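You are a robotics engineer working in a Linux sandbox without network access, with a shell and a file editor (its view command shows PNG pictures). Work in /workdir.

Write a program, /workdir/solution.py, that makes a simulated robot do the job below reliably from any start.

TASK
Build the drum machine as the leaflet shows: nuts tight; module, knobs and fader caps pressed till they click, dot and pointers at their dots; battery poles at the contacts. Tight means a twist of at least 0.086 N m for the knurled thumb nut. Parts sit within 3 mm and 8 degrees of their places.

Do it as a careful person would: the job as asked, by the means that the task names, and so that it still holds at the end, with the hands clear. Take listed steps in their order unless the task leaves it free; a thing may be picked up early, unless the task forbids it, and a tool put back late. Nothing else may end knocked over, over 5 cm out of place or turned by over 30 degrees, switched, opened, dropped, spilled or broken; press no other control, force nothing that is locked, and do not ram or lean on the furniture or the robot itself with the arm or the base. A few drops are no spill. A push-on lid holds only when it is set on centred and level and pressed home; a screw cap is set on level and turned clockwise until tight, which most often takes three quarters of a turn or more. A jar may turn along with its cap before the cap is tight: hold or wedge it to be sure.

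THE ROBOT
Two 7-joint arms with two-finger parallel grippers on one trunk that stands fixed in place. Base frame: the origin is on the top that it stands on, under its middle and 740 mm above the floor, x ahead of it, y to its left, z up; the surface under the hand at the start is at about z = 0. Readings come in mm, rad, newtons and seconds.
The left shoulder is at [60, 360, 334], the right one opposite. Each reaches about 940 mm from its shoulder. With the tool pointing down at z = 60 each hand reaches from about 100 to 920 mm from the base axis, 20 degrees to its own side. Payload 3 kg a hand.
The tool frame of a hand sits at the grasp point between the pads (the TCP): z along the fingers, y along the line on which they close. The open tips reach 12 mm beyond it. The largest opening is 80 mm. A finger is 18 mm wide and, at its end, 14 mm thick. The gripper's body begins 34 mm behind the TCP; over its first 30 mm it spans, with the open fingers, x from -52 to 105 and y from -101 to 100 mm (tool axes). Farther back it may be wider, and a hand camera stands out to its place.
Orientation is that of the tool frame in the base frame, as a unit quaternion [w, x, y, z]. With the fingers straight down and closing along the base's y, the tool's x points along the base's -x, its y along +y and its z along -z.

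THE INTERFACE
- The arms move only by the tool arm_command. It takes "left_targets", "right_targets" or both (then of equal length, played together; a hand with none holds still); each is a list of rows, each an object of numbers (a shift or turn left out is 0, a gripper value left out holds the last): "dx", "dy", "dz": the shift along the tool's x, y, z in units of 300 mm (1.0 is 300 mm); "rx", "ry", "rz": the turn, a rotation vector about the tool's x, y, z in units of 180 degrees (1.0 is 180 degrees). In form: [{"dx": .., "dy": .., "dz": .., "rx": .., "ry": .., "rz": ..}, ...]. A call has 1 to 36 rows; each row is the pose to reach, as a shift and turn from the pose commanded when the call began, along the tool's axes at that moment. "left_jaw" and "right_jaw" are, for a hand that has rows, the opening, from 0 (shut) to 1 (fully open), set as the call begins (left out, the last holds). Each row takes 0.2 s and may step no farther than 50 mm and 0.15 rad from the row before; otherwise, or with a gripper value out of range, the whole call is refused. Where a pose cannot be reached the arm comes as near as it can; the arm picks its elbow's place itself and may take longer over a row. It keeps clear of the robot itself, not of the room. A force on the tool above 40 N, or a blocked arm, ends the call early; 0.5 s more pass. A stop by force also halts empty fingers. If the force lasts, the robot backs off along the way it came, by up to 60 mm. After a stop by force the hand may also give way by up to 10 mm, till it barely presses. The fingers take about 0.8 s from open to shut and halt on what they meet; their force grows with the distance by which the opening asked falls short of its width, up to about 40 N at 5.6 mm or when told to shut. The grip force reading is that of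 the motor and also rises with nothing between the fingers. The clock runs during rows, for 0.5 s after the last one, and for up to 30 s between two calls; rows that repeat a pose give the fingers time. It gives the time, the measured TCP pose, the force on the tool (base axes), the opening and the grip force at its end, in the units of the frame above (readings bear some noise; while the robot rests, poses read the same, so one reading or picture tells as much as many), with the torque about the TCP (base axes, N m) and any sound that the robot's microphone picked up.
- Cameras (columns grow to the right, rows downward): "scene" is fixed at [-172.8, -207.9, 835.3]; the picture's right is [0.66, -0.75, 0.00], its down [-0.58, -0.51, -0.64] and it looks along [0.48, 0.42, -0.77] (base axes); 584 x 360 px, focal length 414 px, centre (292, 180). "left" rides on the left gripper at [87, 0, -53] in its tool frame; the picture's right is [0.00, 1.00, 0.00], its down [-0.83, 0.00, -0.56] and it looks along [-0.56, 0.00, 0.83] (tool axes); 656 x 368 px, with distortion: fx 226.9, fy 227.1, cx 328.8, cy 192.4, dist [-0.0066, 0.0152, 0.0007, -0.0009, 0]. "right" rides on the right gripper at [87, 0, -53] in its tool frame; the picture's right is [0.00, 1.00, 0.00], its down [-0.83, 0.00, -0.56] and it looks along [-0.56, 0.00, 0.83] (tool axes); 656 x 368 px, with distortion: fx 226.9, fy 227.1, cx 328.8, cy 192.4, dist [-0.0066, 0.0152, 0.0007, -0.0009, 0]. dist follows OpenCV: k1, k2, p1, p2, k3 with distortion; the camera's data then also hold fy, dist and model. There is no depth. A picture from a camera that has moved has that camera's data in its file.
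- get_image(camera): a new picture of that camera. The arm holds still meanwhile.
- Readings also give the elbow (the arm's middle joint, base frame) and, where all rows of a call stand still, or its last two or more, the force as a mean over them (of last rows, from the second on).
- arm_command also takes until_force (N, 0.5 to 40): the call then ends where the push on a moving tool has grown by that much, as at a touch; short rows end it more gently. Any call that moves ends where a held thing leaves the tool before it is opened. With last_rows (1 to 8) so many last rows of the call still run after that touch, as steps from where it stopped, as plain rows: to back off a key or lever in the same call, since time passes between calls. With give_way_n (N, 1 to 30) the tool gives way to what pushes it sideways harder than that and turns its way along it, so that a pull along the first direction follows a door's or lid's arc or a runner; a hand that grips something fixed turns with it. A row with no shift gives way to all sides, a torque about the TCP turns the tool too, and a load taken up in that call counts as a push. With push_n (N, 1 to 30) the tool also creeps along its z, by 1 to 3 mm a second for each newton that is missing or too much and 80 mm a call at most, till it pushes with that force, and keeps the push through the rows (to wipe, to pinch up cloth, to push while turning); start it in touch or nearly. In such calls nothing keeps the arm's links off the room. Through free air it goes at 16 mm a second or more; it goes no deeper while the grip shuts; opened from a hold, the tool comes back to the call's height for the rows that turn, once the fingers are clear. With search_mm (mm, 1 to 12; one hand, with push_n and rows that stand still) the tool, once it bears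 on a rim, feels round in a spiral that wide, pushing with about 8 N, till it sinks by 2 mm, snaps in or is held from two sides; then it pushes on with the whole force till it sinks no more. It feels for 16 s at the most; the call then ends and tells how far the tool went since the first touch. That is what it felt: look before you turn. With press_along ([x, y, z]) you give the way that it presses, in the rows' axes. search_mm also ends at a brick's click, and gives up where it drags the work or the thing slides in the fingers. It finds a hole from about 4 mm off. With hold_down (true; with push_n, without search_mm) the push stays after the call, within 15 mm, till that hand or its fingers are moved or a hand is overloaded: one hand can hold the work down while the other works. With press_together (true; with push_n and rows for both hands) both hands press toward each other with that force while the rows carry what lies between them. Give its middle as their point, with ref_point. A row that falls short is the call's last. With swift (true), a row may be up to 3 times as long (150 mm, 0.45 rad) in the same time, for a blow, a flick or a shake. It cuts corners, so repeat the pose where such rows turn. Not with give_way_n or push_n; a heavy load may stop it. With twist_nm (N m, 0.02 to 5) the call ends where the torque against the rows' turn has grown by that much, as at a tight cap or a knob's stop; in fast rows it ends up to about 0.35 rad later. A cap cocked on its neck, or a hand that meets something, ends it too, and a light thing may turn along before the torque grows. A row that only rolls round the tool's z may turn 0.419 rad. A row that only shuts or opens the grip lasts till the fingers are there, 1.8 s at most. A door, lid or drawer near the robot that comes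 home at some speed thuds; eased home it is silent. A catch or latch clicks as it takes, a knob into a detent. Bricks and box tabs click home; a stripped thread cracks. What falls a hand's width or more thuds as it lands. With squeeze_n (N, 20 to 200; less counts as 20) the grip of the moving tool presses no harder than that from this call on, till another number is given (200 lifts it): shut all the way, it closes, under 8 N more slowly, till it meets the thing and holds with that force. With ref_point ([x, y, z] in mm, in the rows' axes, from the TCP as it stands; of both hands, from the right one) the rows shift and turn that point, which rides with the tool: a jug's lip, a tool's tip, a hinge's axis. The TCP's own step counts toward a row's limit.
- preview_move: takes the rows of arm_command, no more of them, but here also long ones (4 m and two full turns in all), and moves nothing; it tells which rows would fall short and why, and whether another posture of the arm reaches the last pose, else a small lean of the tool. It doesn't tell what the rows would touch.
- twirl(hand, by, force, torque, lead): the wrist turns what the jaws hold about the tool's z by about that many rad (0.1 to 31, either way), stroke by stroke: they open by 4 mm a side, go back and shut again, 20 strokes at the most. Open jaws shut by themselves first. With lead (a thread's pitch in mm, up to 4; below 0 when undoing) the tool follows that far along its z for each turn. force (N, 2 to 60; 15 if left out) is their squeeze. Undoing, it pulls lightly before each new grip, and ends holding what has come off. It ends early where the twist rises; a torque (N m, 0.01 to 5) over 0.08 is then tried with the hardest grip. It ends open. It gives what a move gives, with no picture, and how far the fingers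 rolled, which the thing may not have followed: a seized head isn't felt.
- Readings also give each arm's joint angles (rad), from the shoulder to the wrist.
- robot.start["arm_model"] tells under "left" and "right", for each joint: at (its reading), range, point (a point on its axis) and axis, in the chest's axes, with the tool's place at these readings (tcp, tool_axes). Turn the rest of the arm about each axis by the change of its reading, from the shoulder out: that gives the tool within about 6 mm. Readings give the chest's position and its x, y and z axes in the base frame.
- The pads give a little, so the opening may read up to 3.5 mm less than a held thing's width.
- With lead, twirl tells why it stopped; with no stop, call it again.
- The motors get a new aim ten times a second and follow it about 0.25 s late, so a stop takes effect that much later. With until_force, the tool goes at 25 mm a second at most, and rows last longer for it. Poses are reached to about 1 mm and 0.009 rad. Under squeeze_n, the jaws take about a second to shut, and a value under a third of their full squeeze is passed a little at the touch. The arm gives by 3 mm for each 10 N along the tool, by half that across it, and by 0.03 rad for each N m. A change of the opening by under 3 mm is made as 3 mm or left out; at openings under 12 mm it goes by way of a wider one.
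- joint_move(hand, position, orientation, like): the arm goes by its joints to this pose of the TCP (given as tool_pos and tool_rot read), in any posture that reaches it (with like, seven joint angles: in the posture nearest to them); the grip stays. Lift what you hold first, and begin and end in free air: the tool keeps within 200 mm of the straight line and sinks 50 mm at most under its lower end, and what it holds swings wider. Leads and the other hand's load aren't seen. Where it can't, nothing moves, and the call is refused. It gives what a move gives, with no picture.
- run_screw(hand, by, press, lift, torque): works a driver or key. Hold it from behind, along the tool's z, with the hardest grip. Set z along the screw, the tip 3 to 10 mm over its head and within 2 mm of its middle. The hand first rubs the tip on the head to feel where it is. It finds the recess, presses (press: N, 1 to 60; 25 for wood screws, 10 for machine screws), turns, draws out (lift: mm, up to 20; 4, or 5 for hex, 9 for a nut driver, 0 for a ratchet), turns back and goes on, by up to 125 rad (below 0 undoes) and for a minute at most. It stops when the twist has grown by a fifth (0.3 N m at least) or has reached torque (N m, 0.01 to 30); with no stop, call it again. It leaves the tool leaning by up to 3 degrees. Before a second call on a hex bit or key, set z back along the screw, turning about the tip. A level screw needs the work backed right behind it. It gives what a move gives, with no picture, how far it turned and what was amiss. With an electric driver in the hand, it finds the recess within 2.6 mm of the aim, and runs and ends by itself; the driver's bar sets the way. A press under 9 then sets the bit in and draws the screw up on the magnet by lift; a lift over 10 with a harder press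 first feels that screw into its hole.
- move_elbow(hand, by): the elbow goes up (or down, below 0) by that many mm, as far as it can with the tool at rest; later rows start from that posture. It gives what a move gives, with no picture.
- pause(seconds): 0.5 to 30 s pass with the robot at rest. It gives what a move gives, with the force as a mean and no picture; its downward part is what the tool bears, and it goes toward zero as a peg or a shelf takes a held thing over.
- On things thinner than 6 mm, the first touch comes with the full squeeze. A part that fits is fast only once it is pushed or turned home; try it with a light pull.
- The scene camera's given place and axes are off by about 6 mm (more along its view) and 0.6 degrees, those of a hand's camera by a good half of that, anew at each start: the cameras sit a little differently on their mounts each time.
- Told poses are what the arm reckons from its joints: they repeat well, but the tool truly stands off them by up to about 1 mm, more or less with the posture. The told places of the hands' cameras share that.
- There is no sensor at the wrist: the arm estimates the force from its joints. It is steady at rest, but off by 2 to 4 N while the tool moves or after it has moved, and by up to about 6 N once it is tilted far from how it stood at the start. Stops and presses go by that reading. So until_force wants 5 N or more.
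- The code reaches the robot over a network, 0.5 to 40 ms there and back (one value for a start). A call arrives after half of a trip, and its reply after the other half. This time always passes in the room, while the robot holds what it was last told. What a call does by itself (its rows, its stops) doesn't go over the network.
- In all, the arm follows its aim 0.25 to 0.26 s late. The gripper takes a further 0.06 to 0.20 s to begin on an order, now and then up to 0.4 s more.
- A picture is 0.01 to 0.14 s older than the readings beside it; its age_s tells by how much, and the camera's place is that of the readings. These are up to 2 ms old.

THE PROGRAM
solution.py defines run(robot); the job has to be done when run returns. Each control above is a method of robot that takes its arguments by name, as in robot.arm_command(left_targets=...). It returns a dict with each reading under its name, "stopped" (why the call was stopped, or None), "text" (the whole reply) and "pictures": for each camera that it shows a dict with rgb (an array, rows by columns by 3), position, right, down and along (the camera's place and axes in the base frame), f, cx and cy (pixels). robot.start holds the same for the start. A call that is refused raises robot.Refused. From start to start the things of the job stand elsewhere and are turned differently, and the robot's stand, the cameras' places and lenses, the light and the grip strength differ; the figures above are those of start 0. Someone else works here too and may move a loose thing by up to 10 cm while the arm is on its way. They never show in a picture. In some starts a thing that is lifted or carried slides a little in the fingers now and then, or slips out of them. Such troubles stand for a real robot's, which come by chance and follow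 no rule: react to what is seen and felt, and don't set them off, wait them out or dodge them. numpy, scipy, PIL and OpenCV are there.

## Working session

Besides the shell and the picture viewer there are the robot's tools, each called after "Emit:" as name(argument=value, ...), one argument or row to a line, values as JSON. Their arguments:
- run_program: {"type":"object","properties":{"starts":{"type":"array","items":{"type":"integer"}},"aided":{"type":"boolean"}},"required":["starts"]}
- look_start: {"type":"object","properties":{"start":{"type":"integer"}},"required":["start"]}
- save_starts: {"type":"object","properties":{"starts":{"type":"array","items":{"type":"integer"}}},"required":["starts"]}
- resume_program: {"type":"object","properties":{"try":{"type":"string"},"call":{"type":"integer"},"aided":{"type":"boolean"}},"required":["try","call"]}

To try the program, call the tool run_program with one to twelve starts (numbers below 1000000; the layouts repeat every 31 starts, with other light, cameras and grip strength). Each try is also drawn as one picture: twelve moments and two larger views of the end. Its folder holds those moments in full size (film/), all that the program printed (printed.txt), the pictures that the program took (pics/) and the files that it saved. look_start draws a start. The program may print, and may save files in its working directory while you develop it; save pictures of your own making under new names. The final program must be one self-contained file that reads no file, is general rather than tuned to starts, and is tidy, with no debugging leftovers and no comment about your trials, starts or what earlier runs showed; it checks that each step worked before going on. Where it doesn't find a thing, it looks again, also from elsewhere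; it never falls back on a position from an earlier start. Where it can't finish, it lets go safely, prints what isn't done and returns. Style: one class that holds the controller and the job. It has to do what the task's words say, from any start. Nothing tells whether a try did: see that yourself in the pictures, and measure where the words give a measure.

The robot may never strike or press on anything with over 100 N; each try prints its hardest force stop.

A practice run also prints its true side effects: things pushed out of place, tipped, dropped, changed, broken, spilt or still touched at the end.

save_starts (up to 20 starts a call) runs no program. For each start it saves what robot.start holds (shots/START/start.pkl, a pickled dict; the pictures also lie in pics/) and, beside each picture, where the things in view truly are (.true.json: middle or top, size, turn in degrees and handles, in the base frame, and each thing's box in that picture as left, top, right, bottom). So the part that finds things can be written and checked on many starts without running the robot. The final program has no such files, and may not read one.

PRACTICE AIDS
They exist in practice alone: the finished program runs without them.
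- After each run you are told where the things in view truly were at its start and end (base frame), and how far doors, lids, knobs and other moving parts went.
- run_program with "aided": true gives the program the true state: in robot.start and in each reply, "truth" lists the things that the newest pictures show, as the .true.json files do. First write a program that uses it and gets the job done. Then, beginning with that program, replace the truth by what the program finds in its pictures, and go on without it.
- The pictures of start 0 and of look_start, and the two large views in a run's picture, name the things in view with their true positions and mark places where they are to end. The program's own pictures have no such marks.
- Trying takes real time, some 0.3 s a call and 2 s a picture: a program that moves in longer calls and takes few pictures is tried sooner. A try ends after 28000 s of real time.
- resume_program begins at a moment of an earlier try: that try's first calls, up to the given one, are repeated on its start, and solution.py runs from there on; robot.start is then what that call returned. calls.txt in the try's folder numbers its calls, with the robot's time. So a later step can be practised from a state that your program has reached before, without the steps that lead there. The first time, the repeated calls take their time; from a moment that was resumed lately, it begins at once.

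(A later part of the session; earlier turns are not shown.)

```bash
cd /workdir && cat src/20_kin.py src/25_room.py src/30_motion.py src/35_travel.py
```

```text
    # ------------------------------------------------------------------ kinematics

    def _read_arm(self, hand):
        """Shoulder, joint ranges and the signs that mirror this arm into a common convention."""
        model = self.robot.start["arm_model"][hand]
        mirror = np.sign(model["axis"][0][2])
        signs = np.array([mirror, 1, mirror, 1, mirror, 1, mirror])
        shoulder = np.array(model["point"][1]) + [0, 0, self.robot.start["chest position"][2]]
        return SimpleNamespace(shoulder=shoulder, signs=signs, side=np.sign(shoulder[1]),
                               limits=np.sort(np.array(model["range"]) * signs[:, None]) + [0.05, -0.05])

    def _joints(self, hand):
        return np.array(self.state[hand + "_joint angles"]) * self.arms[hand].signs

    def _tool(self, hand):
        w, x, y, z = self.state[hand + "_tool_rot"]
        pose = np.eye(4)
        pose[:3, :3] = Rotation.from_quat([x, y, z, w]).as_matrix()
        pose[:3, 3] = self.state[hand + "_tool_pos"]
        return pose

    @staticmethod
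    def _turns(axis, angles):
        """Rotation matrices about y or z, one for each angle."""
        cos, sin = np.cos(angles), np.sin(angles)
        zero, one = np.zeros_like(cos), np.ones_like(cos)
        rows = ([cos, -sin, zero, sin, cos, zero, zero, zero, one] if axis == "z"
                else [cos, zero, sin, zero, one, zero, -sin, zero, cos])
        return np.stack(rows, -1).reshape(-1, 3, 3)

    def _chain(self, hand, joints):
        """Link rotations, elbow, wrist and tool poses for rows of joint angles."""
        joints = np.atleast_2d(joints)
        links, turn = [], np.eye(3)
        for axis, angles in zip("zyzyzyz", joints.T):
            turn = turn @ self._turns(axis, angles)
            links.append(turn)
        elbow = self.arms[hand].shoulder + links[2] @ UPPER_ARM
        wrist = elbow + links[3] @ FOREARM
        tool = np.tile(np.eye(4), (len(joints), 1, 1))
        tool[:, :3, :3], tool[:, :3, 3] = links[6], wrist + links[5] @ WRIST
        return SimpleNamespace(links=links, elbow=elbow, wrist=wrist, tool=tool)

    def _solve(self, hand, pose):
        """All postures that reach a pose, in closed form for a sweep of the last joint."""
        arm = self.arms[hand]
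        q7 = np.tile(np.arange(*arm.limits[6], 0.02), 2)
        branch = np.repeat([1, -1], len(q7) // 2)
        link6 = pose[:3, :3] @ self._turns("z", -q7)
        back = arm.shoulder - pose[:3, 3] + link6 @ WRIST
        upper, fore = np.linalg.norm(UPPER_ARM), np.linalg.norm(FOREARM)
        straight = np.arctan2(*UPPER_ARM[::2]) - np.arctan2(*FOREARM[::2])
        with np.errstate(invalid="ignore"):
            q4 = straight + np.arccos(((back ** 2).sum(1) - upper ** 2 - fore ** 2) / (2 * upper * fore))
            seen4 = -(self._turns("y", -q4) @ UPPER_ARM + FOREARM)
            seen6 = np.einsum("nji,nj->ni", link6, back)
            q6 = (branch * np.arccos(seen4[:, 2] / np.hypot(seen6[:, 0], seen6[:, 2]))
                  - np.arctan2(seen6[:, 0], seen6[:, 2]))
        seen5 = np.einsum("nij,nj->ni", self._turns("y", q6), seen6)
        q5 = np.arctan2(0.0, seen4[:, 0]) - np.arctan2(seen5[:, 1], seen5[:, 0])
        link3 = link6 @ self._turns("y", -q6) @ self._turns("z", -q5) @ self._turns("y", -q4)
        found = []
        for lean in (1, -1):
            q1 = np.arctan2(lean * link3[:, 1, 2], lean * link3[:, 0, 2])
            q2 = lean * np.arccos(np.clip(link3[:, 2, 2], -1, 1))
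            q3 = np.arctan2(lean * link3[:, 2, 1], -lean * link3[:, 2, 0])
            found.append(np.c_[q1, q2, q3, q4, q5, q6, q7])
        found = np.vstack(found)
        found[:, :6] = (found[:, :6] + np.pi) % (2 * np.pi) - np.pi
        return found[((found >= arm.limits[:, 0]) & (found <= arm.limits[:, 1])).all(1)]

    def _strain(self, hand, joints):
        """How awkward postures are: twisted, with the elbow low, or near a joint's end."""
        limits = self.arms[hand].limits
        slack = np.minimum(joints - limits[:, 0], limits[:, 1] - joints)
        slack[:, 3] = np.minimum(2 * slack[:, 3], joints[:, 3] - 0.45)
        sideways = np.abs(self._chain(hand, joints).links[3][:, 2, 1])
        return (0.3 * np.abs(joints[:, 2]) + 0.5 * np.abs(joints[:, 4]) + 4 * sideways ** 2
                + 60 * (np.maximum(0.2 - slack, 0) ** 2).sum(1))

    # ------------------------------------------------------------------ room to move in

    def _spheres(self, hand, joints, opening=FULL_OPENING, load=None):
        """Middles and radii of the spheres that cover an arm, its fingers and points of a load."""
        chain = self._chain(hand, joints)
        fingers = FINGER_SPHERES + [0, opening / 2, 0, 0]
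        extra = [fingers, fingers * [1, -1, 1, 1]] + ([] if load is None else [np.c_[load, np.ones(len(load))]])
        model = np.vstack([ARM_SPHERES, np.insert(np.vstack(extra), 0, 6, axis=1)])
        link = model[:, 0].astype(int)
        shoulder = np.broadcast_to(self.arms[hand].shoulder, chain.elbow.shape)
        origins = np.stack([shoulder] * 3 + [chain.elbow, chain.wrist, chain.wrist, chain.tool[:, :3, 3]], 1)
        turns = np.stack(chain.links, 1)
        return origins[:, link] + np.einsum("nsij,sj->nsi", turns[:, link], model[:, 1:4]), model[:, 4]

    def _base_spheres(self, hand):
        x, y, _ = self.arms[hand].shoulder
        return np.array([(x - 75, y, 40, 85), (x, y, 20, 87), (x, y, 60, 85), (x, y, 100, 81), (x, y, 140, 81),
                         (x, y, 180, 80), (x, y, 240, 64), (x, y, 300, 62)], float)

    @staticmethod
    def _gap(middles, radii, others):
        """For each row of spheres, the least distance to some other spheres."""
        squares = ((middles ** 2).sum(2)[..., None] - 2 * middles @ others[:, :3].T + (others[:, :3] ** 2).sum(1))
        return (np.sqrt(np.maximum(squares, 0)) - radii[:, None] - others[:, 3]).min((1, 2))

    def _robot_gap(self, hand, middles, radii, other_joints=None):
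        """How far an arm stays from the other one and from its own base."""
        other = self._other(hand)
        theirs, sizes = self._spheres(other, self._joints(other) if other_joints is None else other_joints)
        rest = np.vstack([np.c_[theirs[0], sizes], self._base_spheres(other)])
        own = np.vstack([self._base_spheres(hand)] + [np.c_[middles[:1, :2].mean(1), [[62.0]]]])
        upper = np.linalg.norm(middles[:, 8:, None] - middles[:, None, :3], axis=3) - radii[8:, None] - radii[:3]
        return np.minimum.reduce([self._gap(middles, radii, rest), self._gap(middles[:, 8:], radii[8:], own),
                                  upper.min((1, 2))])

    def _room_gap(self, middles, radii, ignore=()):
        """How far spheres stay from the wall, the post, what the map holds and the things of the kit."""
        gap = np.minimum((self.wall - middles[..., 0] - radii).min(1), self._gap(middles, radii, POST_SPHERES))
        cells = np.round((middles[..., :2] - MAP_CORNER) / MAP_CELL).astype(int)
        cells = np.clip(cells, 0, np.array(MAP_SHAPE) - 1)
        above = np.maximum(middles[..., 2] - MAP_LEVELS[:, None, None] - 10, 0)
        mapped = np.hypot(self.distances[:, cells[..., 0], cells[..., 1]], above).min(0)
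        gap = np.minimum(gap, (mapped - radii).min(1) + self.leeway)
        low = middles[..., 2].min(0) - radii < 110
        if low.any():
            for thing in self._things():
                if not any(thing is other for other in ignore):
                    gap = np.minimum(gap, (self._distance(thing, middles[:, low]) - radii[low]).min(1))
        return gap

    def _gaps(self, hand, joints, opening, load=None, ignore=(), other_joints=None):
        """For rows of joint angles, how far an arm stays from the robot and the room, and each sphere from the table."""
        middles, radii = self._spheres(hand, joints, opening, load)
        return (self._robot_gap(hand, middles, radii, other_joints), self._room_gap(middles[:, 4:], radii[4:], ignore),
                middles[..., 2] - radii)

    def _distance(self, thing, points):
        """Distances of points from a thing, below zero inside it."""
        local = (points - thing.pose[:3, 3]) @ thing.pose[:3, :3]
        least = np.inf
        for length, width, foot, top, x, y, _ in BULK.get(thing.kind, SOLIDS[thing.kind]):
            off = np.abs(local - [x, y, (foot + top) / 2])
            if not width:
                off[..., 0], off[..., 1] = np.linalg.norm(off[..., :2], axis=-1), -length
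            out = off - [length / 2, width / 2, (top - foot) / 2]
            least = np.minimum(least, np.linalg.norm(np.maximum(out, 0), axis=-1) + np.minimum(out.max(-1), 0))
        return least

    def _things(self):
        return self.loose + ([self.case] if self.case else [])

    @staticmethod
    def _other(hand):
        return HANDS[hand == "left"]


    # ------------------------------------------------------------------ moves

    def _call(self, control, **arguments):
        try:
            self.state = getattr(self.robot, control)(**arguments)
        except self.robot.Refused as refusal:
            raise self.Trouble(f"{control} was refused: {refusal}") from refusal
        self.clicked |= any(sound in self.state["text"].partition("heard:")[2] for sound in ("snap", "click"))
        for hand, held in self.held.items():
            if held and (self.state[hand + "_width"] < held.width - 5 or "left the tool" in str(self.state["stopped"])):
                self.held[hand], self.lost = None, SimpleNamespace(thing=held.thing, hand=hand)
                self.shaken = True
                raise self.Trouble(f"the {held.thing.kind} slipped out of the fingers")
        return self.state

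    def _play(self, hand, poses, opening=None, **options):
        """Takes a hand through poses in one call, and keeps track of the pose last commanded."""
        start = self.aim[hand]
        rows = []
        for pose in poses:
            twist = self._between(start, pose).reshape(2, 3) @ start[:3, :3] / [[300.0], [180.0]]
            rows.append(dict(zip(("dx", "dy", "dz", "rx", "ry", "rz"), twist.ravel().tolist())))
        options[hand + "_targets"] = rows
        if opening is not None:
            options[hand + "_jaw"] = float(np.clip(opening / FULL_OPENING, 0, 1))
        reply = self._call("arm_command", **options)
        cut = reply["stopped"] or "push_n" in options or "out of reach" in reply["text"]
        self.aim[hand] = self._tool(hand) if cut else poses[-1]
        self.berth += 4 * ("would meet" in reply["text"])
        return reply

    def _line(self, hand, *corners, step=40.0, rest=1, **options):
        """Moves a hand straight from pose to pose, by so many mm a row, and rests at the last for some rows."""
        poses = []
        for start, end in zip((self.aim[hand], *corners), corners):
            twist = self._between(start, end)
            count = int(np.ceil(max(np.linalg.norm(twist[:3]) / step, np.linalg.norm(twist[3:]) / 7.5, 1)))
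            poses += [self._twisted(start, twist * row / count) for row in range(1, count + 1)]
        return self._play(hand, poses + poses[-1:] * rest, **options)

    def _align(self, hand, pose):
        """Brings a hand level with a pose more closely than one move does, by coming in anew where it is off."""
        for _ in range(8):
            miss = self._between(self._tool(hand), pose)[:2]
            off = np.abs(miss) > 0.25
            if not off.any():
                return
            aim = self._shifted(self.aim[hand], *(0.4 * miss * off))
            self._play(hand, [self._shifted(aim, *(-3.0 * np.sign(miss) * off)), aim, aim])

    def _jaws(self, hand, opening, **options):
        self._play(hand, [self.aim[hand]], opening, **options)
        return self.state[hand + "_width"]

    def _swing(self, hand, pose, joints):
        """Goes by the joints to a pose, in the posture given; tells whether the robot took that on."""
        x, y, z, w = Rotation.from_matrix(pose[:3, :3]).as_quat().tolist()
        try:
            reply = self._call("joint_move", hand=hand, position=pose[:3, 3].tolist(), orientation=[w, x, y, z],
                               like=(joints * self.arms[hand].signs).tolist())
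        except self.Trouble:
            if self.lost:
                raise
            return False
        self.aim[hand] = self._tool(hand) if reply["stopped"] else pose
        self._expect_at(hand, pose)
        return True

    # ------------------------------------------------------------------ postures and routes

    def _reach(self, hand, poses, opening=FULL_OPENING, load=None, ignore=(), other_joints=None, near=None):
        """The best posture in which a hand can go straight through some poses, or None.

        It is given for the last pose, with a cost for strain, tight room and the way from near.
        """
        if any(goal.hand == hand and (np.abs(self._between(goal.pose, poses[-1])) < [25] * 3 + [10] * 3).all()
               for goal in self.barred):
            return None
        joints = self._solve(hand, poses[0])
        joints = joints[(np.abs(joints[:, 2]) < 1.8) & (joints[:, 1] > -0.9)]
        if not len(joints):
            return None
        joints = joints[np.argsort(self._strain(hand, joints))]
        joints = np.vstack([joints[:2], joints[2::4]])[:60]
        cost = FLIP * (np.abs(joints[:, 4]) > 1.5)
        for index, pose in enumerate(poses):
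            if index:
                options = self._solve(hand, pose)
                if not len(options):
                    return None
                apart = np.abs(joints[:, None] - options).sum(2)
                joints, apart = options[apart.argmin(1)], apart.min(1)
                cost = np.where(apart < 1.3, cost + 6 * np.maximum(apart - 0.6, 0), np.inf)
            robot, room, heights = self._gaps(hand, joints, opening, load, ignore, other_joints)
            room = np.minimum(room, heights[:, :len(ARM_SPHERES)].min(1) - 2)
            cost += (self._strain(hand, joints) + 4 * np.maximum(1 - robot / (SWING_GAP + 20), 0) ** 2
                     + 3 * np.maximum(1 - room / 15, 0) ** 2 + 0.3 * np.maximum(ROBOT_GAP + 14 - robot, 0)) / len(poses)
            cost[(robot < self.berth) | (room < ROOM_GAP)] = np.inf
            if not np.isfinite(cost).any():
                return None
        if near is not None:
            cost += 0.08 * np.abs(joints - near).sum(1)
        best = cost.argmin()
        return SimpleNamespace(cost=cost[best], joints=joints[best], gap=robot[best], pose=poses[-1], hand=hand)

    @staticmethod
    def _cheapest(options):
        return min((option for option in options if option), key=lambda option: option.cost, default=None)

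    def _carried(self, hand):
        """The hand's opening, and points in its frame that outline what it holds."""
        held = self.held[hand]
        return self.state[hand + "_width"], held and self._outline(held.thing.kind, held.pose)

    def _outline(self, kind, pose):
        rings = [self._ring(length, width or length, x, y, z)
                 for length, width, foot, top, x, y, _ in SOLIDS[kind] for z in ((foot,) if kind == "plate" else (foot, top))]
        return self._apply(pose, np.vstack([self._along(ring, 25.0)[:, :3] for ring in rings] + rings))

    def _leg(self, hand, start, end):
        """The least gaps, to the robot and to the room, on the straight way between two postures."""
        ends = self._chain(hand, [start, end]).tool[:, :3, 3]
        count = int(max(np.abs(end - start).max() / 0.07, np.linalg.norm(ends[1] - ends[0]) / 14, 1)) + 2
        joints = np.linspace(start, end, count)
        gaps = self._gaps(hand, joints, *self._carried(hand))
        robot, room, heights = map(np.min, gaps)
        tools = self._chain(hand, joints).tool
        astray = np.linalg.norm(tools[:, :3, 3] - np.linspace(*ends, count), axis=1).max()
        tame = astray < 150 and tools[:, 2, 3].min() > ends[:, 2].min() - 30 and tools[:, 2, 2].max() < -0.6
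        tame &= robot > SWING_GAP or abs(end[4] - start[4]) < 0.9
        return SimpleNamespace(robot=robot, room=min(room, heights - 5), tame=tame, tools=tools, joints=joints, gaps=gaps[0])

    def _stopovers(self, hand, start, end, count):
        """Postures with the tool down, scattered along the way between two others."""
        random = np.random.default_rng(count)
        ends = self._chain(hand, [start, end]).tool[:, :2, 3]
        found = []
        for share in np.clip(random.uniform(-0.25, 1.25, count), 0, 1):
            scatter = random.uniform(0, count / 200)
            joints = start + share * (end - start)
            tool = self._chain(hand, joints).tool[0]
            place = tool[:2, 3] + random.uniform() * ([1 - share, share] @ ends - tool[:2, 3])
            x, y, yaw = [*place, self._yaw(tool)] + scatter * random.normal(0, [130, 130, 40])
            height = max(tool[2, 3], 2 * CARRY_HEIGHT * random.uniform(0.6, 1.0)) + 300 * random.uniform() ** 2
            found += self._nearest(hand, self._down(x, y, min(height, 600), yaw), joints + scatter * random.normal(0, 0.4, 7))
        return found

    def _nearest(self, hand, pose, joints):
        """The posture for a pose that is most like another, in a list that is empty if there is none."""
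        options = self._solve(hand, pose)
        return list(options[np.argsort(np.abs(options - joints).sum(1) + 0.3 * self._strain(hand, options))[:1]])

    def _exits(self, hand, joints):
        """Postures a little way off from one, and those by which a wrist that is turned over turns back."""
        tool = self._chain(hand, joints).tool[0]
        found = [near for x, y, z in product((-70, 0, 70), (-70, 0, 70), (0, 45))
                 for near in self._nearest(hand, self._shifted(tool, x, y, z), joints)]
        if abs(joints[4]) > 1.2:
            toward = np.arctan2(*(tool[:2, 3] - self.arms[hand].shoulder[:2])[::-1])
            middle = self.arms[hand].limits[6].mean()
            found += [(toward + turn, 0.1, 0.0, 2.5, np.sign(joints[4]) * 2.75 * share, 0.54 - 1.08 * share,
                       last + (middle - last) * (1 - share) / 2)
                      for turn in (-1.0, -0.5, 0.0, 0.5, 1.0) for share in (0.0, 0.5, 1.0) for last in (joints[6], middle)]
        return found

    def _roomy(self, hand, postures):
        """Those of some postures that have room about them."""
        postures = np.reshape(postures, (-1, 7))
        robot, room, _ = self._gaps(hand, postures, *self._carried(hand))
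        return postures[(robot > self.berth + 15) & (room > WAY_GAP)]

    def _route(self, hand, goal):
        """The quickest chain of postures to a goal whose legs are all clear, as those legs."""
        start = self._joints(hand)
        ends = [self._leg(hand, joints, joints) for joints in (start, goal)]
        nodes = np.array([start, goal])
        legs = {}
        for count, longest in ((0, np.inf), (50, np.inf), (200, 1.5), (300, 1.2)):
            if count:
                exits = self._exits(hand, start) + self._exits(hand, goal) if len(nodes) == 2 else []
                nodes = np.vstack([nodes, self._roomy(hand, exits + self._stopovers(hand, start, goal, count))])
            places = self._chain(hand, nodes).tool[:, :3, 3]
            spans = np.abs(nodes[:, None] - nodes).max(2)
            costs = 1.0 + spans + 0.002 * np.linalg.norm(places[:, None] - places, axis=2)
            costs[(spans > longest) | (np.abs(nodes[:, None, 4] - nodes[:, 4]) > (1.6 if count else 3.5))] = np.inf
            for _ in range(1 + count):
                before = shortest_path(costs, indices=0, return_predecessors=True)[1]
                if before[1] < 0:
                    break
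                chain = [1]
                while chain[0]:
                    chain.insert(0, before[chain[0]])
                pairs = list(zip(chain, chain[1:]))
                for pair in pairs:
                    leg = legs[pair] = legs.get(pair) or self._leg(hand, *nodes[list(pair)])
                    tight = [ends[node] for node in pair if node < 2]
                    if (not leg.tame or leg.room < min([WAY_GAP] + [end.room - 1.5 for end in tight])
                            or leg.robot < min([self.berth + 12] + [end.robot - 3 for end in tight])):
                        costs[pair] = np.inf
                if all(np.isfinite(costs[pair]) for pair in pairs):
                    return [legs[pair] for pair in pairs]
        raise self.Trouble(f"the {hand} hand has no clear way")

    def _travel(self, goal):
        """Takes a hand to a goal as _reach gives it. The plate may swing down in the fingers, so it goes higher."""
        hand = goal.hand
        stops = []
        if self.held[hand] and self.held[hand].thing.kind == "plate":
            stops = [near for joints in (self._joints(hand), goal.joints)
                     for near in self._nearest(hand, self._shifted(self._chain(hand, joints).tool[0], z=45), joints)
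                     if np.abs(near - joints).max() < 0.5 and len(self._roomy(hand, near))]
        with self._trying(hand, goal.pose):
            for stop in [*stops, goal.joints]:
                route = self._route(hand, stop)
                self.parked.discard(hand)
                if stop is goal.joints:
                    route[-1].tools[-1] = goal.pose
                for leg in route:
                    self._cover(hand, leg)

    @contextmanager
    def _trying(self, hand, pose):
        """Bars a hand from a pose if what it tries there does not work out."""
        try:
            yield
        except self.Trouble:
            self.barred += [] if self.lost else [SimpleNamespace(hand=hand, pose=pose)]
            raise

    def _cover(self, hand, leg):
        """Goes along a leg: by the joints where it is well clear of the robot, and by rows elsewhere."""
        reached = 0
        for least in (SWING_GAP, 2 * SWING_GAP):
            stretches = ndimage.find_objects(ndimage.label(leg.gaps > least)[0])
            clear, = max(stretches, key=lambda stretch: stretch[0].stop - stretch[0].start, default=[slice(0, 0)])
            if clear.stop - clear.start > min(len(leg.gaps) - 1, 5):
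                self._follow(hand, leg.tools[reached + 1:clear.start + 1])
                reached = clear.start
                if self._swing(hand, leg.tools[clear.stop - 1], leg.joints[clear.stop - 1]):
                    reached = clear.stop - 1
                    break
        self._follow(hand, leg.tools[reached + 1:])

    def _follow(self, hand, poses):
        """Goes by rows along a dense trail of poses."""
        rows = [self.aim[hand]]
        for pose, after in zip(poses, poses[1:]):
            step = self._between(rows[-1], after)
            if np.linalg.norm(step[:3]) > 40 or np.linalg.norm(step[3:]) > 8:
                rows.append(pose)
        rows += list(poses[-1:])
        rows = [self._twisted(start, self._between(start, end) * share) for start, end in zip(rows, rows[1:])
                for share in ((0.5, 1.0) if np.linalg.norm(self._between(start, end)[3:]) > 8 else (1.0,))]
        for first in range(0, len(rows), 18):
            self._play(hand, rows[first:first + 18])
            self._expect_at(hand, rows[first:first + 18][-1])

    def _expect_at(self, hand, pose):
        miss = self._between(self._tool(hand), pose)
        if self.state["stopped"] or np.linalg.norm(miss[:3]) > 6 or np.linalg.norm(miss[3:]) > 4:
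            raise self.Trouble(f"the {hand} hand did not arrive: {self.state['stopped'] or 'it fell short'}")

    def _rest_posture(self, hand, point):
        """A posture up and out of the way, with the shoulder's slim side turned to a point."""
        arm = self.arms[hand]
        toward = np.arctan2(*(point[:2] - arm.shoulder[:2])[::-1])
        turn = arm.side * np.clip(arm.side * toward, -1.7, 0.3)
        outward = arm.side * 0.95 - turn
        return np.array([turn, -0.12, outward, 1.1, 0.0, 2.04 + 0.12 * np.cos(outward), 0.0])

    def _park(self, hand, point):
        if hand in self.parked and np.linalg.norm(point[:2] - self.arms[hand].shoulder[:2]) > 480:
            return
        joints = self._rest_posture(hand, point)
        if np.abs(joints - self._joints(hand)).max() > 0.15:
            self._travel(SimpleNamespace(hand=hand, joints=joints, pose=self._chain(hand, joints).tool[0]))
        self.parked.add(hand)

    def _look(self, hand, x, y, height=SURVEY_HEIGHT):
        """A picture from about straight above a point, or None if the camera cannot get there."""
        poses = [self._down(0, 0, 0, yaw, pitch) for yaw in range(0, 360, 30) for pitch in (30, 10)]
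        poses = [self._shifted(pose, *([x, y, height] - pose[:3, :3] @ CAMERA)) for pose in poses]
        for pitched in (poses[::2], poses[1::2]):
            goal = self._cheapest(self._reach(hand, [pose], *self._carried(hand), near=self._joints(hand))
                                  for pose in pitched)
            if goal:
                self._travel(goal)
                return self._snap(hand)
        return None
```

```bash
cd /workdir && cat src/40_vision.py src/45_case.py src/60_watch.py
```

```text
    # ------------------------------------------------------------------ pictures and model fits

    def _snap(self, camera):
        picture = self.robot.get_image(camera=camera)["pictures"][camera]
        rgb = picture["rgb"].astype(np.float32)
        view = SimpleNamespace(
            camera=camera, rgb=cv2.GaussianBlur(rgb, (0, 0), 0.6),
            light=cv2.GaussianBlur((rgb / 255) ** GAMMA, (0, 0), 0.6),
            centre=np.array(picture["position"], float),
            axes=np.stack([picture["right"], picture["down"], picture["along"]], 1),
            focal=np.array([picture["f"], picture.get("fy", picture["f"])]),
            middle=np.array([picture["cx"], picture["cy"]]),
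            dist=np.array(picture.get("dist", np.zeros(5)), float), tool=None, width=0.0)
        if camera in HANDS:
            view.tool, view.width = self._tool(camera), self.state[camera + "_width"]
        return view

    def _eye(self, view, mount=None):
        """Place and axes of a view's camera, corrected by how it sits on its mount."""
        mount = self.mount[view.camera] if mount is None else mount
        return view.centre + view.axes @ mount[:3], view.axes @ cv2.Rodrigues(np.radians(mount[3:]))[0]

    def _project(self, view, points, mount=None):
        """Pixels of points; those behind or far beside the camera land far outside the picture."""
        centre, axes = self._eye(view, mount)
        local = (np.asarray(points) - centre) @ axes
        depth = np.maximum(local[..., 2], 1.0)
        x, y = local[..., 0] / depth, local[..., 1] / depth
        k1, k2, p1, p2, k3 = view.dist
        square = np.minimum(x * x + y * y, 3.2)
        gain = 1 + square * (k1 + square * (k2 + square * k3))
        near = square < 3.2
        bent = np.stack([x * gain + near * (2 * p1 * x * y + p2 * (square + 2 * x * x)),
                         y * gain + near * (2 * p2 * x * y + p1 * (square + 2 * y * y))], -1)
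        return np.clip(bent * view.focal + view.middle, -5000, 5000)

    def _backproject(self, view, pixel, height):
        """The point at a height that a pixel shows."""
        (fx, fy), (cx, cy) = view.focal, view.middle
        lens = np.array([[fx, 0, cx], [0, fy, cy], [0, 0, 1]])
        x, y = cv2.undistortPoints(np.array([[pixel]], float), lens, view.dist)[0, 0]
        centre, axes = self._eye(view)
        ray = axes @ [x, y, 1.0]
        return centre + ray * (height - centre[2]) / min(ray[2], -1e-3)

    def _paint(self, view, hulls, grow=0):
        """Mask of the pixels covered by convex point sets."""
        mask = np.zeros(view.rgb.shape[:2], np.uint8)
        for points in hulls:
            pixels = cv2.convexHull(np.round(self._project(view, points) * 8).astype(np.int32))
            cv2.fillConvexPoly(mask, pixels, 1, shift=3)
        if grow:
            mask = cv2.dilate(mask, np.ones((2 * grow + 1,) * 2, np.uint8))
        return mask > 0

    def _hulls(self, kind, pose, shapes=SOLIDS):
        return [self._apply(pose, self._corners(solid)) for solid in shapes[kind]]

    def _finger_mask(self, view):
        """Pixels hidden by the camera's own fingers."""
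        if view.tool is None:
            return np.zeros(view.rgb.shape[:2], bool)
        pieces = [[(9, 0, 12), (9, 14, 12), (9, 0, -5), (9, 14, -5)],
                  [(9, 8, -5), (9, 15, -5), (11, 10, -22), (11, 27, -22), (11, 10, -45), (11, 27, -45)]]
        return self._paint(view, [
            self._apply(view.tool, [(face * x, side * (y + view.width / 2), z)
                                    for x, y, z in piece for face in (1, -1)])
            for piece in pieces for side in (1, -1)], grow=3)

    @staticmethod
    def _sample(image, pixels):
        pixels = np.asarray(pixels, np.float32)
        return cv2.remap(image, pixels[..., 0], pixels[..., 1], cv2.INTER_LINEAR,
                         borderMode=cv2.BORDER_REPLICATE)

    @staticmethod
    def _lookup(mask, pixels, outside):
        """A mask's values at pixels, and a given value at or beyond the picture's border."""
        column, row = np.moveaxis(np.round(pixels).astype(int), -1, 0)
        within = (column > 2) & (column < mask.shape[1] - 3) & (row > 2) & (row < mask.shape[0] - 3)
        return np.where(within, mask[row * within, column * within], outside)

    def _across(self, view, poses, edges, mount=None):
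        """The pixels of a model's edge points in one or many poses, and the ways along and out of the edges."""
        pixels, ahead = (self._project(view, points @ np.swapaxes(poses[..., :3, :3], -1, -2) + poses[..., None, :3, 3], mount)
                         for points in (edges[:, :3], edges[:, :3] + 0.2 * edges[:, 3:]))
        way = (ahead - pixels) / (np.linalg.norm(ahead - pixels, axis=-1, keepdims=True) + 1e-9)
        return pixels, way, way[..., ::-1] * [-1, 1]

    def _hunt(self, shots, pose, ways, turns=(0,)):
        """The pose, shifted by some multiples of given ways and turned, that puts its edges on the strongest steps."""
        shifts = np.array([np.sum(parts, 0) for parts in product(*(np.outer(counts, way) for way, counts in ways))])
        best = -np.inf, pose
        for turn in turns:
            poses = np.tile(pose @ self._pose(yaw=turn), (len(shifts), 1, 1))
            poses[:, :3, 3] += shifts
            scores = np.zeros(len(poses))
            for view, image, edges, hidden in shots:
                pixels, _, out = self._across(view, poses, edges(pose))
                inner, outer = (self._sample(image, pixels + side * out) ** (1 / GAMMA) for side in (-1, 1))
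                step = np.linalg.norm(inner - outer, axis=2) if image.ndim == 3 else np.maximum(inner - outer, 0)
                scores += np.where(self._lookup(hidden, pixels, True), 0.15, np.sqrt(np.minimum(step, 0.25))).sum(1)
            best = max(best, (scores.max(), poses[scores.argmax()]), key=lambda pair: pair[0])
        return best[1]

    def _edge_hits(self, view, image, pose, edges, reach, hidden, mount):
        """Searches across each model edge for the step in the picture that belongs to it.

        In an image of one channel the inner side has to be the brighter one; in a colour image
        the step is sought between the colours on its two sides.
        """
        pixels, way, out = self._across(view, pose, edges, mount)
        offsets = np.arange(-reach - 1.5, reach + 1.51, 0.25)
        across = pixels[:, None] + offsets[:, None] * out[:, None]
        profile = sum(self._sample(image, across + step * way[:, None]) for step in (-1, 0, 1)) / 3
        level = profile.reshape(len(profile), -1).mean(1) + 0.004
        profile = (profile.T * 255 / GAMMA * level ** (1 / GAMMA - 1)).T
        if profile.ndim == 3:
            contrast = profile[:, :4].mean(1) - profile[:, -4:].mean(1)
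            contrast /= np.linalg.norm(contrast, axis=1, keepdims=True) + 1e-6
            profile = np.einsum("nkc,nc->nk", profile, contrast)
        fall = profile[:, :-8] - profile[:, 8:]
        best = fall.argmax(1)
        peak = np.clip(best, 2, fall.shape[1] - 3)
        before, top, after = (fall[np.arange(len(peak)), peak + step] for step in (-2, 0, 2))
        offset = offsets[4 + peak] + 0.25 * (before - after) / np.minimum(before - 2 * top + after, -1e-3)
        visible = ~self._lookup(hidden, pixels, True)
        return SimpleNamespace(edges=edges, pixels=pixels + offset[:, None] * out, out=out, visible=visible,
                               good=visible & (best == peak) & (top > 7))

    def _fit(self, shots, pose, freedoms, reaches, mount=None, stiffness=0.0):
        """Fits a pose, and a camera's mount if one is given, to the edges in some pictures.

        A shot is (view, image, function giving the model's edges for a pose, hidden pixels), and
        the freedoms are twists. Returns the pose, the mount and the share of edges that match.
        """
        freedoms = np.array(freedoms, float).reshape(-1, 6)
        count = len(freedoms)
        values = np.zeros(count + (0 if mount is None else 6))
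        prior = np.r_[np.full(count, stiffness), [0.1] * 3, [1.0] * 3][:len(values)] + 1e-3

        def unpack(values):
            return (self._twisted(pose, values[:count] @ freedoms),
                    None if mount is None else mount + values[count:])

        def misses(values):
            placed, seat = unpack(values)
            return np.concatenate([
                ((self._project(shot[0], self._apply(placed, hit.edges[hit.good, :3]), seat)
                  - hit.pixels[hit.good]) * hit.out[hit.good]).sum(1) for shot, hit in zip(shots, hits)])

        for reach in reaches:
            placed, seat = unpack(values)
            hits = [self._edge_hits(view, image, placed, edges(placed), reach, hidden, seat)
                    for view, image, edges, hidden in shots]
            for _ in range(3):
                miss = misses(values)
                slope = np.stack([(misses(values + step) - miss) / 0.01 for step in 0.01 * np.eye(len(values))], 1)
                weight = 1 / (1 + (miss / max(0.5, reach / 4)) ** 2)
                values = values - np.linalg.solve((slope.T * weight) @ slope + np.diag(prior),
                                                  (slope.T * weight) @ miss + prior * values)
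        matched = int((np.abs(misses(values)) < 1.0).sum())
        placed, seat = unpack(values)
        return SimpleNamespace(pose=placed, mount=seat, matched=matched,
                               share=matched / max(1, sum(hit.visible.sum() for hit in hits)))


    # ------------------------------------------------------------------ models to fit

    def _part_shots(self, view, kind):
        """Shots of a part: of its top's rim, which no shadow blurs, and of its mark."""
        hidden = self._finger_mask(view)
        if kind == "plate":
            return [(view, view.light.min(2), lambda pose: self._plate_edges(view, pose), hidden)]
        rim = self._rim(SOLIDS[kind][0], 1.5)
        shots = [(view, view.light, lambda pose: rim, hidden)]
        if kind in MARKS:
            mark = MARKS[kind]
            edges = self._along(self._ring(*mark.shape)[::mark.sign], 0.7, margin=0.3 * bool(mark.shape[1]))
            crisp = {"knob": edges[:, 1] < 7.5, "battery": edges[:, 0] > -9}
            edges = edges[crisp[kind]] if kind in crisp else edges
            shots.append((view, view.light[..., mark.channel].copy(), lambda pose: edges, hidden))
        return shots

    def _rim(self, solid, spacing):
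        """Edge points round the top of a solid, half way over its rounded edge."""
        length, width, _, top, x, y, radius = solid
        ring = self._ring(length - 0.6 * radius, width and width - 0.6 * radius, x, y, top - 0.3 * radius)
        return self._along(ring, spacing, margin=(radius + 0.5) * bool(width))

    def _plate_edges(self, view, pose):
        """The plate's printed dots, and those edges of its face that hide their own walls."""
        top = SOLIDS["plate"][0][3]
        openings = [self._ring(32.2, 32.2, x, y, top) for x, y in SWITCHES]
        openings += [self._ring(5.3, 60.3, x, 0.0, top) for x, _ in STEMS]
        rows = np.vstack([self._along(self._ring(*SOLIDS["plate"][0][:2], z=top), 4.0, margin=2.0)]
                         + [self._along(ring[::-1], 2.5, margin=1.0) for ring in openings]
                         + [self._along(self._ring(8.4, 0, x, y, top)[::-1], 2.0) for x, y in SHAFTS])
        toward = self._apply(np.linalg.inv(pose), self._eye(view)[0]) - rows[:, :3]
        rows = rows[toward[:, 0] * rows[:, 4] < toward[:, 1] * rows[:, 3]]
        return np.vstack([rows] + [self._along(self._ring(4.1, 0, x, 82.75, top)[::-2], 2.0) for x, _ in SHAFTS])

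    def _board_edges(self):
        """Outlines of the bright things on the case's board."""
        rings = [self._ring(15.7, 15.7, x, y, 30.3) for x, y in SWITCHES]
        rings += [self._ring(9.4, 71.4, x, 0.0, 32.7) for x, _ in STEMS]
        rings.append(self._ring(37.6, 17.7, *SOCKET, 21.6))
        straight = [self._along(ring, 3.0, margin=2.0) for ring in rings]
        round_ = [self._along(self._ring(15.1, 0, x, y, 30.3), 3.0) for x, y in SHAFTS]
        return np.vstack(straight + round_)

    def _case_shots(self, view, hide=()):
        """Shots of the case's face as it is by now, the board or the plate, and of its cheeks."""
        steps = self.done + [self.placed] * bool(self.placed)
        fitted = [hull for step in steps if step.kind != "plate" for hull in self._hulls(step.kind, self._seat(step))]
        hidden = self._finger_mask(view) | self._paint(view, [*hide, *fitted], grow=2)
        rims = np.vstack([self._rim(solid, 5.0) for solid in SOLIDS["case"]])
        cheeks = view, view.light, lambda pose: rims, hidden
        for step in steps:
            if step.kind == "plate":
                return [(view, view.light.min(2), lambda pose: self._plate_edges(
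                    view, pose @ self._pose(*step.seat)) + [*step.seat, 0, 0, 0], hidden), cheeks]
        board = self._board_edges()
        return [(view, view.light[..., 0].copy(), lambda pose: board, hidden), cheeks]

    def _seat(self, step, turn=0.0):
        return self.case.pose @ self._pose(*step.seat, turn)

    # ------------------------------------------------------------------ keeping track

    def _of_sort(self, sort, things):
        return [thing for thing in things if self._sort(thing) == sort]

    def _missing(self, sort):
        """How many parts of a sort are not accounted for."""
        known = [part for part in self.loose if not part.doubts] + [held.thing for held in self.held.values() if held]
        return STOCK.get(sort, 1) - len(self._of_sort(sort, known + self.done))

    def _update(self, view):
        """Brings the small parts' places up to date with a picture: someone may have moved one."""
        def pixel(part):
            return self._project(view, part.pose[:3, 3] + [0, 0, 8])

        def plain(part):
            steep = np.linalg.norm(view.centre - part.pose[:3, 3]) < 2 * view.centre[2]
            return part.kind != "plate" and not part.astray and steep and not self._lookup(view.fingers, pixel(part), True)

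        seen = list(filter(plain, self._parts_in([view])))
        for part in list(filter(plain, self.loose)):
            same = [other for other in self._of_sort(self._sort(part), seen) if self._apart(other, part) < 16]
            if same and self._apart(same[0], part) > 6:
                part.pose, part.measured = self._alike(part.kind, same[0].pose, part.pose), False
            elif not same and self._lookup(view.table, pixel(part), False):
                self._forget(part)
        for part in seen:
            sort = self._sort(part)
            wanted = len(self._of_sort(sort, self.done)) < STOCK[sort] and self._missing(sort) >= 0
            new = all(self._distance(other, part.pose[:3, 3]) > 6 for other in self.loose)
            if wanted and new and part.score > 0.6 and self._mapped(part) < 40:
                self.loose.append(part)
                self._unmap([part])

    def _forget(self, part):
        self.loose = [other for other in self.loose if other is not part]

    def _alike(self, kind, pose, like):
        """Of the poses that are all one for a kind of part, the one turned most like another."""
        turn = SYMMETRY[kind] or 1e-3
        return pose @ self._pose(yaw=turn * np.round((self._yaw(like) - self._yaw(pose)) / turn))

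    def _locate(self, view, kind, pose, ways, turn=0):
        """Fits a part to a picture: shifted along some ways by some steps, and turned within a range.

        The plate is large enough to be fitted in all six freedoms. The battery's band is as dark as
        a shadow, so it is told by its colour.
        """
        shots = self._part_shots(view, kind)
        if kind == "plate":
            return self._fit(shots, pose, np.eye(6), (9, 6, 3, 2), stiffness=0.5)
        hints = []
        if kind == "battery":
            unbanded = self._coloured(self._tint(view), "orange") | view.table
            band = self._along(self._ring(*MARKS[kind].shape)[::-1], 0.7)
            hints = [(view, cv2.blur(unbanded.astype(np.float32), (3, 3)), lambda pose: band, view.fingers)]
        turn *= kind != "nut"
        pose = self._hunt(shots + hints, pose, ways, np.arange(-turn / 2, turn / 2 + 1, 4))
        freedoms = [(*way, 0, 0, 0) for way, _ in ways] + [(0, 0, 0, *30 * pose[:3, 2])] * bool(turn)
        fit = self._fit(shots, pose, freedoms, (2, 1.5), stiffness=0.3)
        if hints:
            fit.share = min(fit.share + 0.15, 1 - self._covers(view, unbanded, fit.pose, *MARKS[kind].shape))
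        elif kind in MARKS:
            fine = self._fit(shots[1:], fit.pose, freedoms, (1.5, 1.5), stiffness=3.0)
            fit.pose, fit.share = fine.pose, min(fit.share + 0.2, fine.share)
        return fit

    def _covers(self, view, mask, pose, length, width, x, y, z):
        """The share of a level face of a part that a mask covers."""
        points = self._along(self._ring(0.65 * length, 0.65 * width, x, y, z), 1.0)[:, :3]
        return self._lookup(mask, self._project(view, self._apply(pose, points)), False).mean()

    def _measure(self, view, part):
        """Finds just how a part stands on the table, and tells whether it does so the right way up."""
        ways = [(way, np.arange(-13, 14)) for way in np.eye(3)[:2]]
        plate = part.kind == "plate"
        fit = self._locate(view, part.kind, part.pose if plate else self._standing(part), ways, HANDLING[part.kind].turn)
        part.astray = fit.share < (SURE if plate else UPRIGHT)
        if not part.astray:
            part.pose, part.measured, part.doubts = fit.pose, True, 0
        elif plate:
            self._forget(part)
        return not part.astray

    def _on_seat(self, view, step):
        """The pose of a step's part if a picture shows it on its seat or a little above it, else None."""
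        ways = [(np.eye(3)[2], np.arange(-2, 7, 0.5)), (view.tool[:3, 1], np.arange(-2, 2.5, 0.5))]
        fit = self._locate(view, step.kind, self._seat(step), ways, 360 if step.kind == "knob" else 24)
        length, width, _, top, x, y, _ = SOLIDS[step.kind][0]
        coloured = self._covers(view, self._coloured(self._tint(view), step.colour), fit.pose, length, width, x, y, top)
        return fit.pose if fit.share > SURE and (step.kind == "plate" or coloured > 0.45) else None

    def _track_case(self, view, hide=()):
        """Finds just how the case stands, for the hand that took a picture over it; tells whether it is there.

        A little height and tilt are let in as well: they take up the arm's own errors in this posture.
        """
        shots = self._case_shots(view, hide)
        level = self._pose(*self.case.pose[:2, 3], 0.0, self._yaw(self.case.pose))
        fit = self._fit(shots, level, ON_TABLE, (7, 4, 2, 2))
        if fit.share < SURE:
            self._find_case(view.camera)
            return False
        self.case.pose = self._fit(shots[:1], fit.pose, np.diag([1, 1, 0.75, 0.2, 0.2, 1]), (2, 2), stiffness=2.0).pose
        return True

    def _find_case(self, hand):
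        """Looks for the case from high above, near its last place."""
        x, y = self.case.pose[:2, 3]
        for dx, dy in ((0, 0), (80, -80), (80, 80)):
            view = self._look(hand, x + dx, y + dy)
            case = view and self._find_large("case", [view])
            if case:
                self.case.pose = case.pose
                return
        raise self.Trouble("the case is not to be seen")

    def _search(self, sort, first=()):
        """Looks for a missing part of some sort: from some spots first, then all over the table."""
        hands = sorted(HANDS, key=self.parked.__contains__)
        examined = []
        for hand, *spot in [*first, *((hand, *spot) for hand in hands for spot in SURVEY_SPOTS[hand])]:
            with suppress(self.Trouble):
                self._take_over(hand, np.array(spot))
                view = self._look(hand, *spot)
                if view:
                    self._seek(view, sort, examined)
            if self._missing(sort) <= 0:
                return

    def _seek(self, view, sort, examined):
        """Adds the parts of a sort that a picture shows; those that are in doubt are examined, once."""
        if sort[0] == "plate":
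            self.loose += filter(None, [self._find_plate(view) or self._find_large("plate", [view])])
            return
        self._update(view)
        for part in self._suspects(view, sort):
            if self._missing(sort) > 0 and all(self._apart(part, other) > 25 for other in examined):
                examined.append(part)
                if self._examine(part):
                    self.loose.append(part)
```

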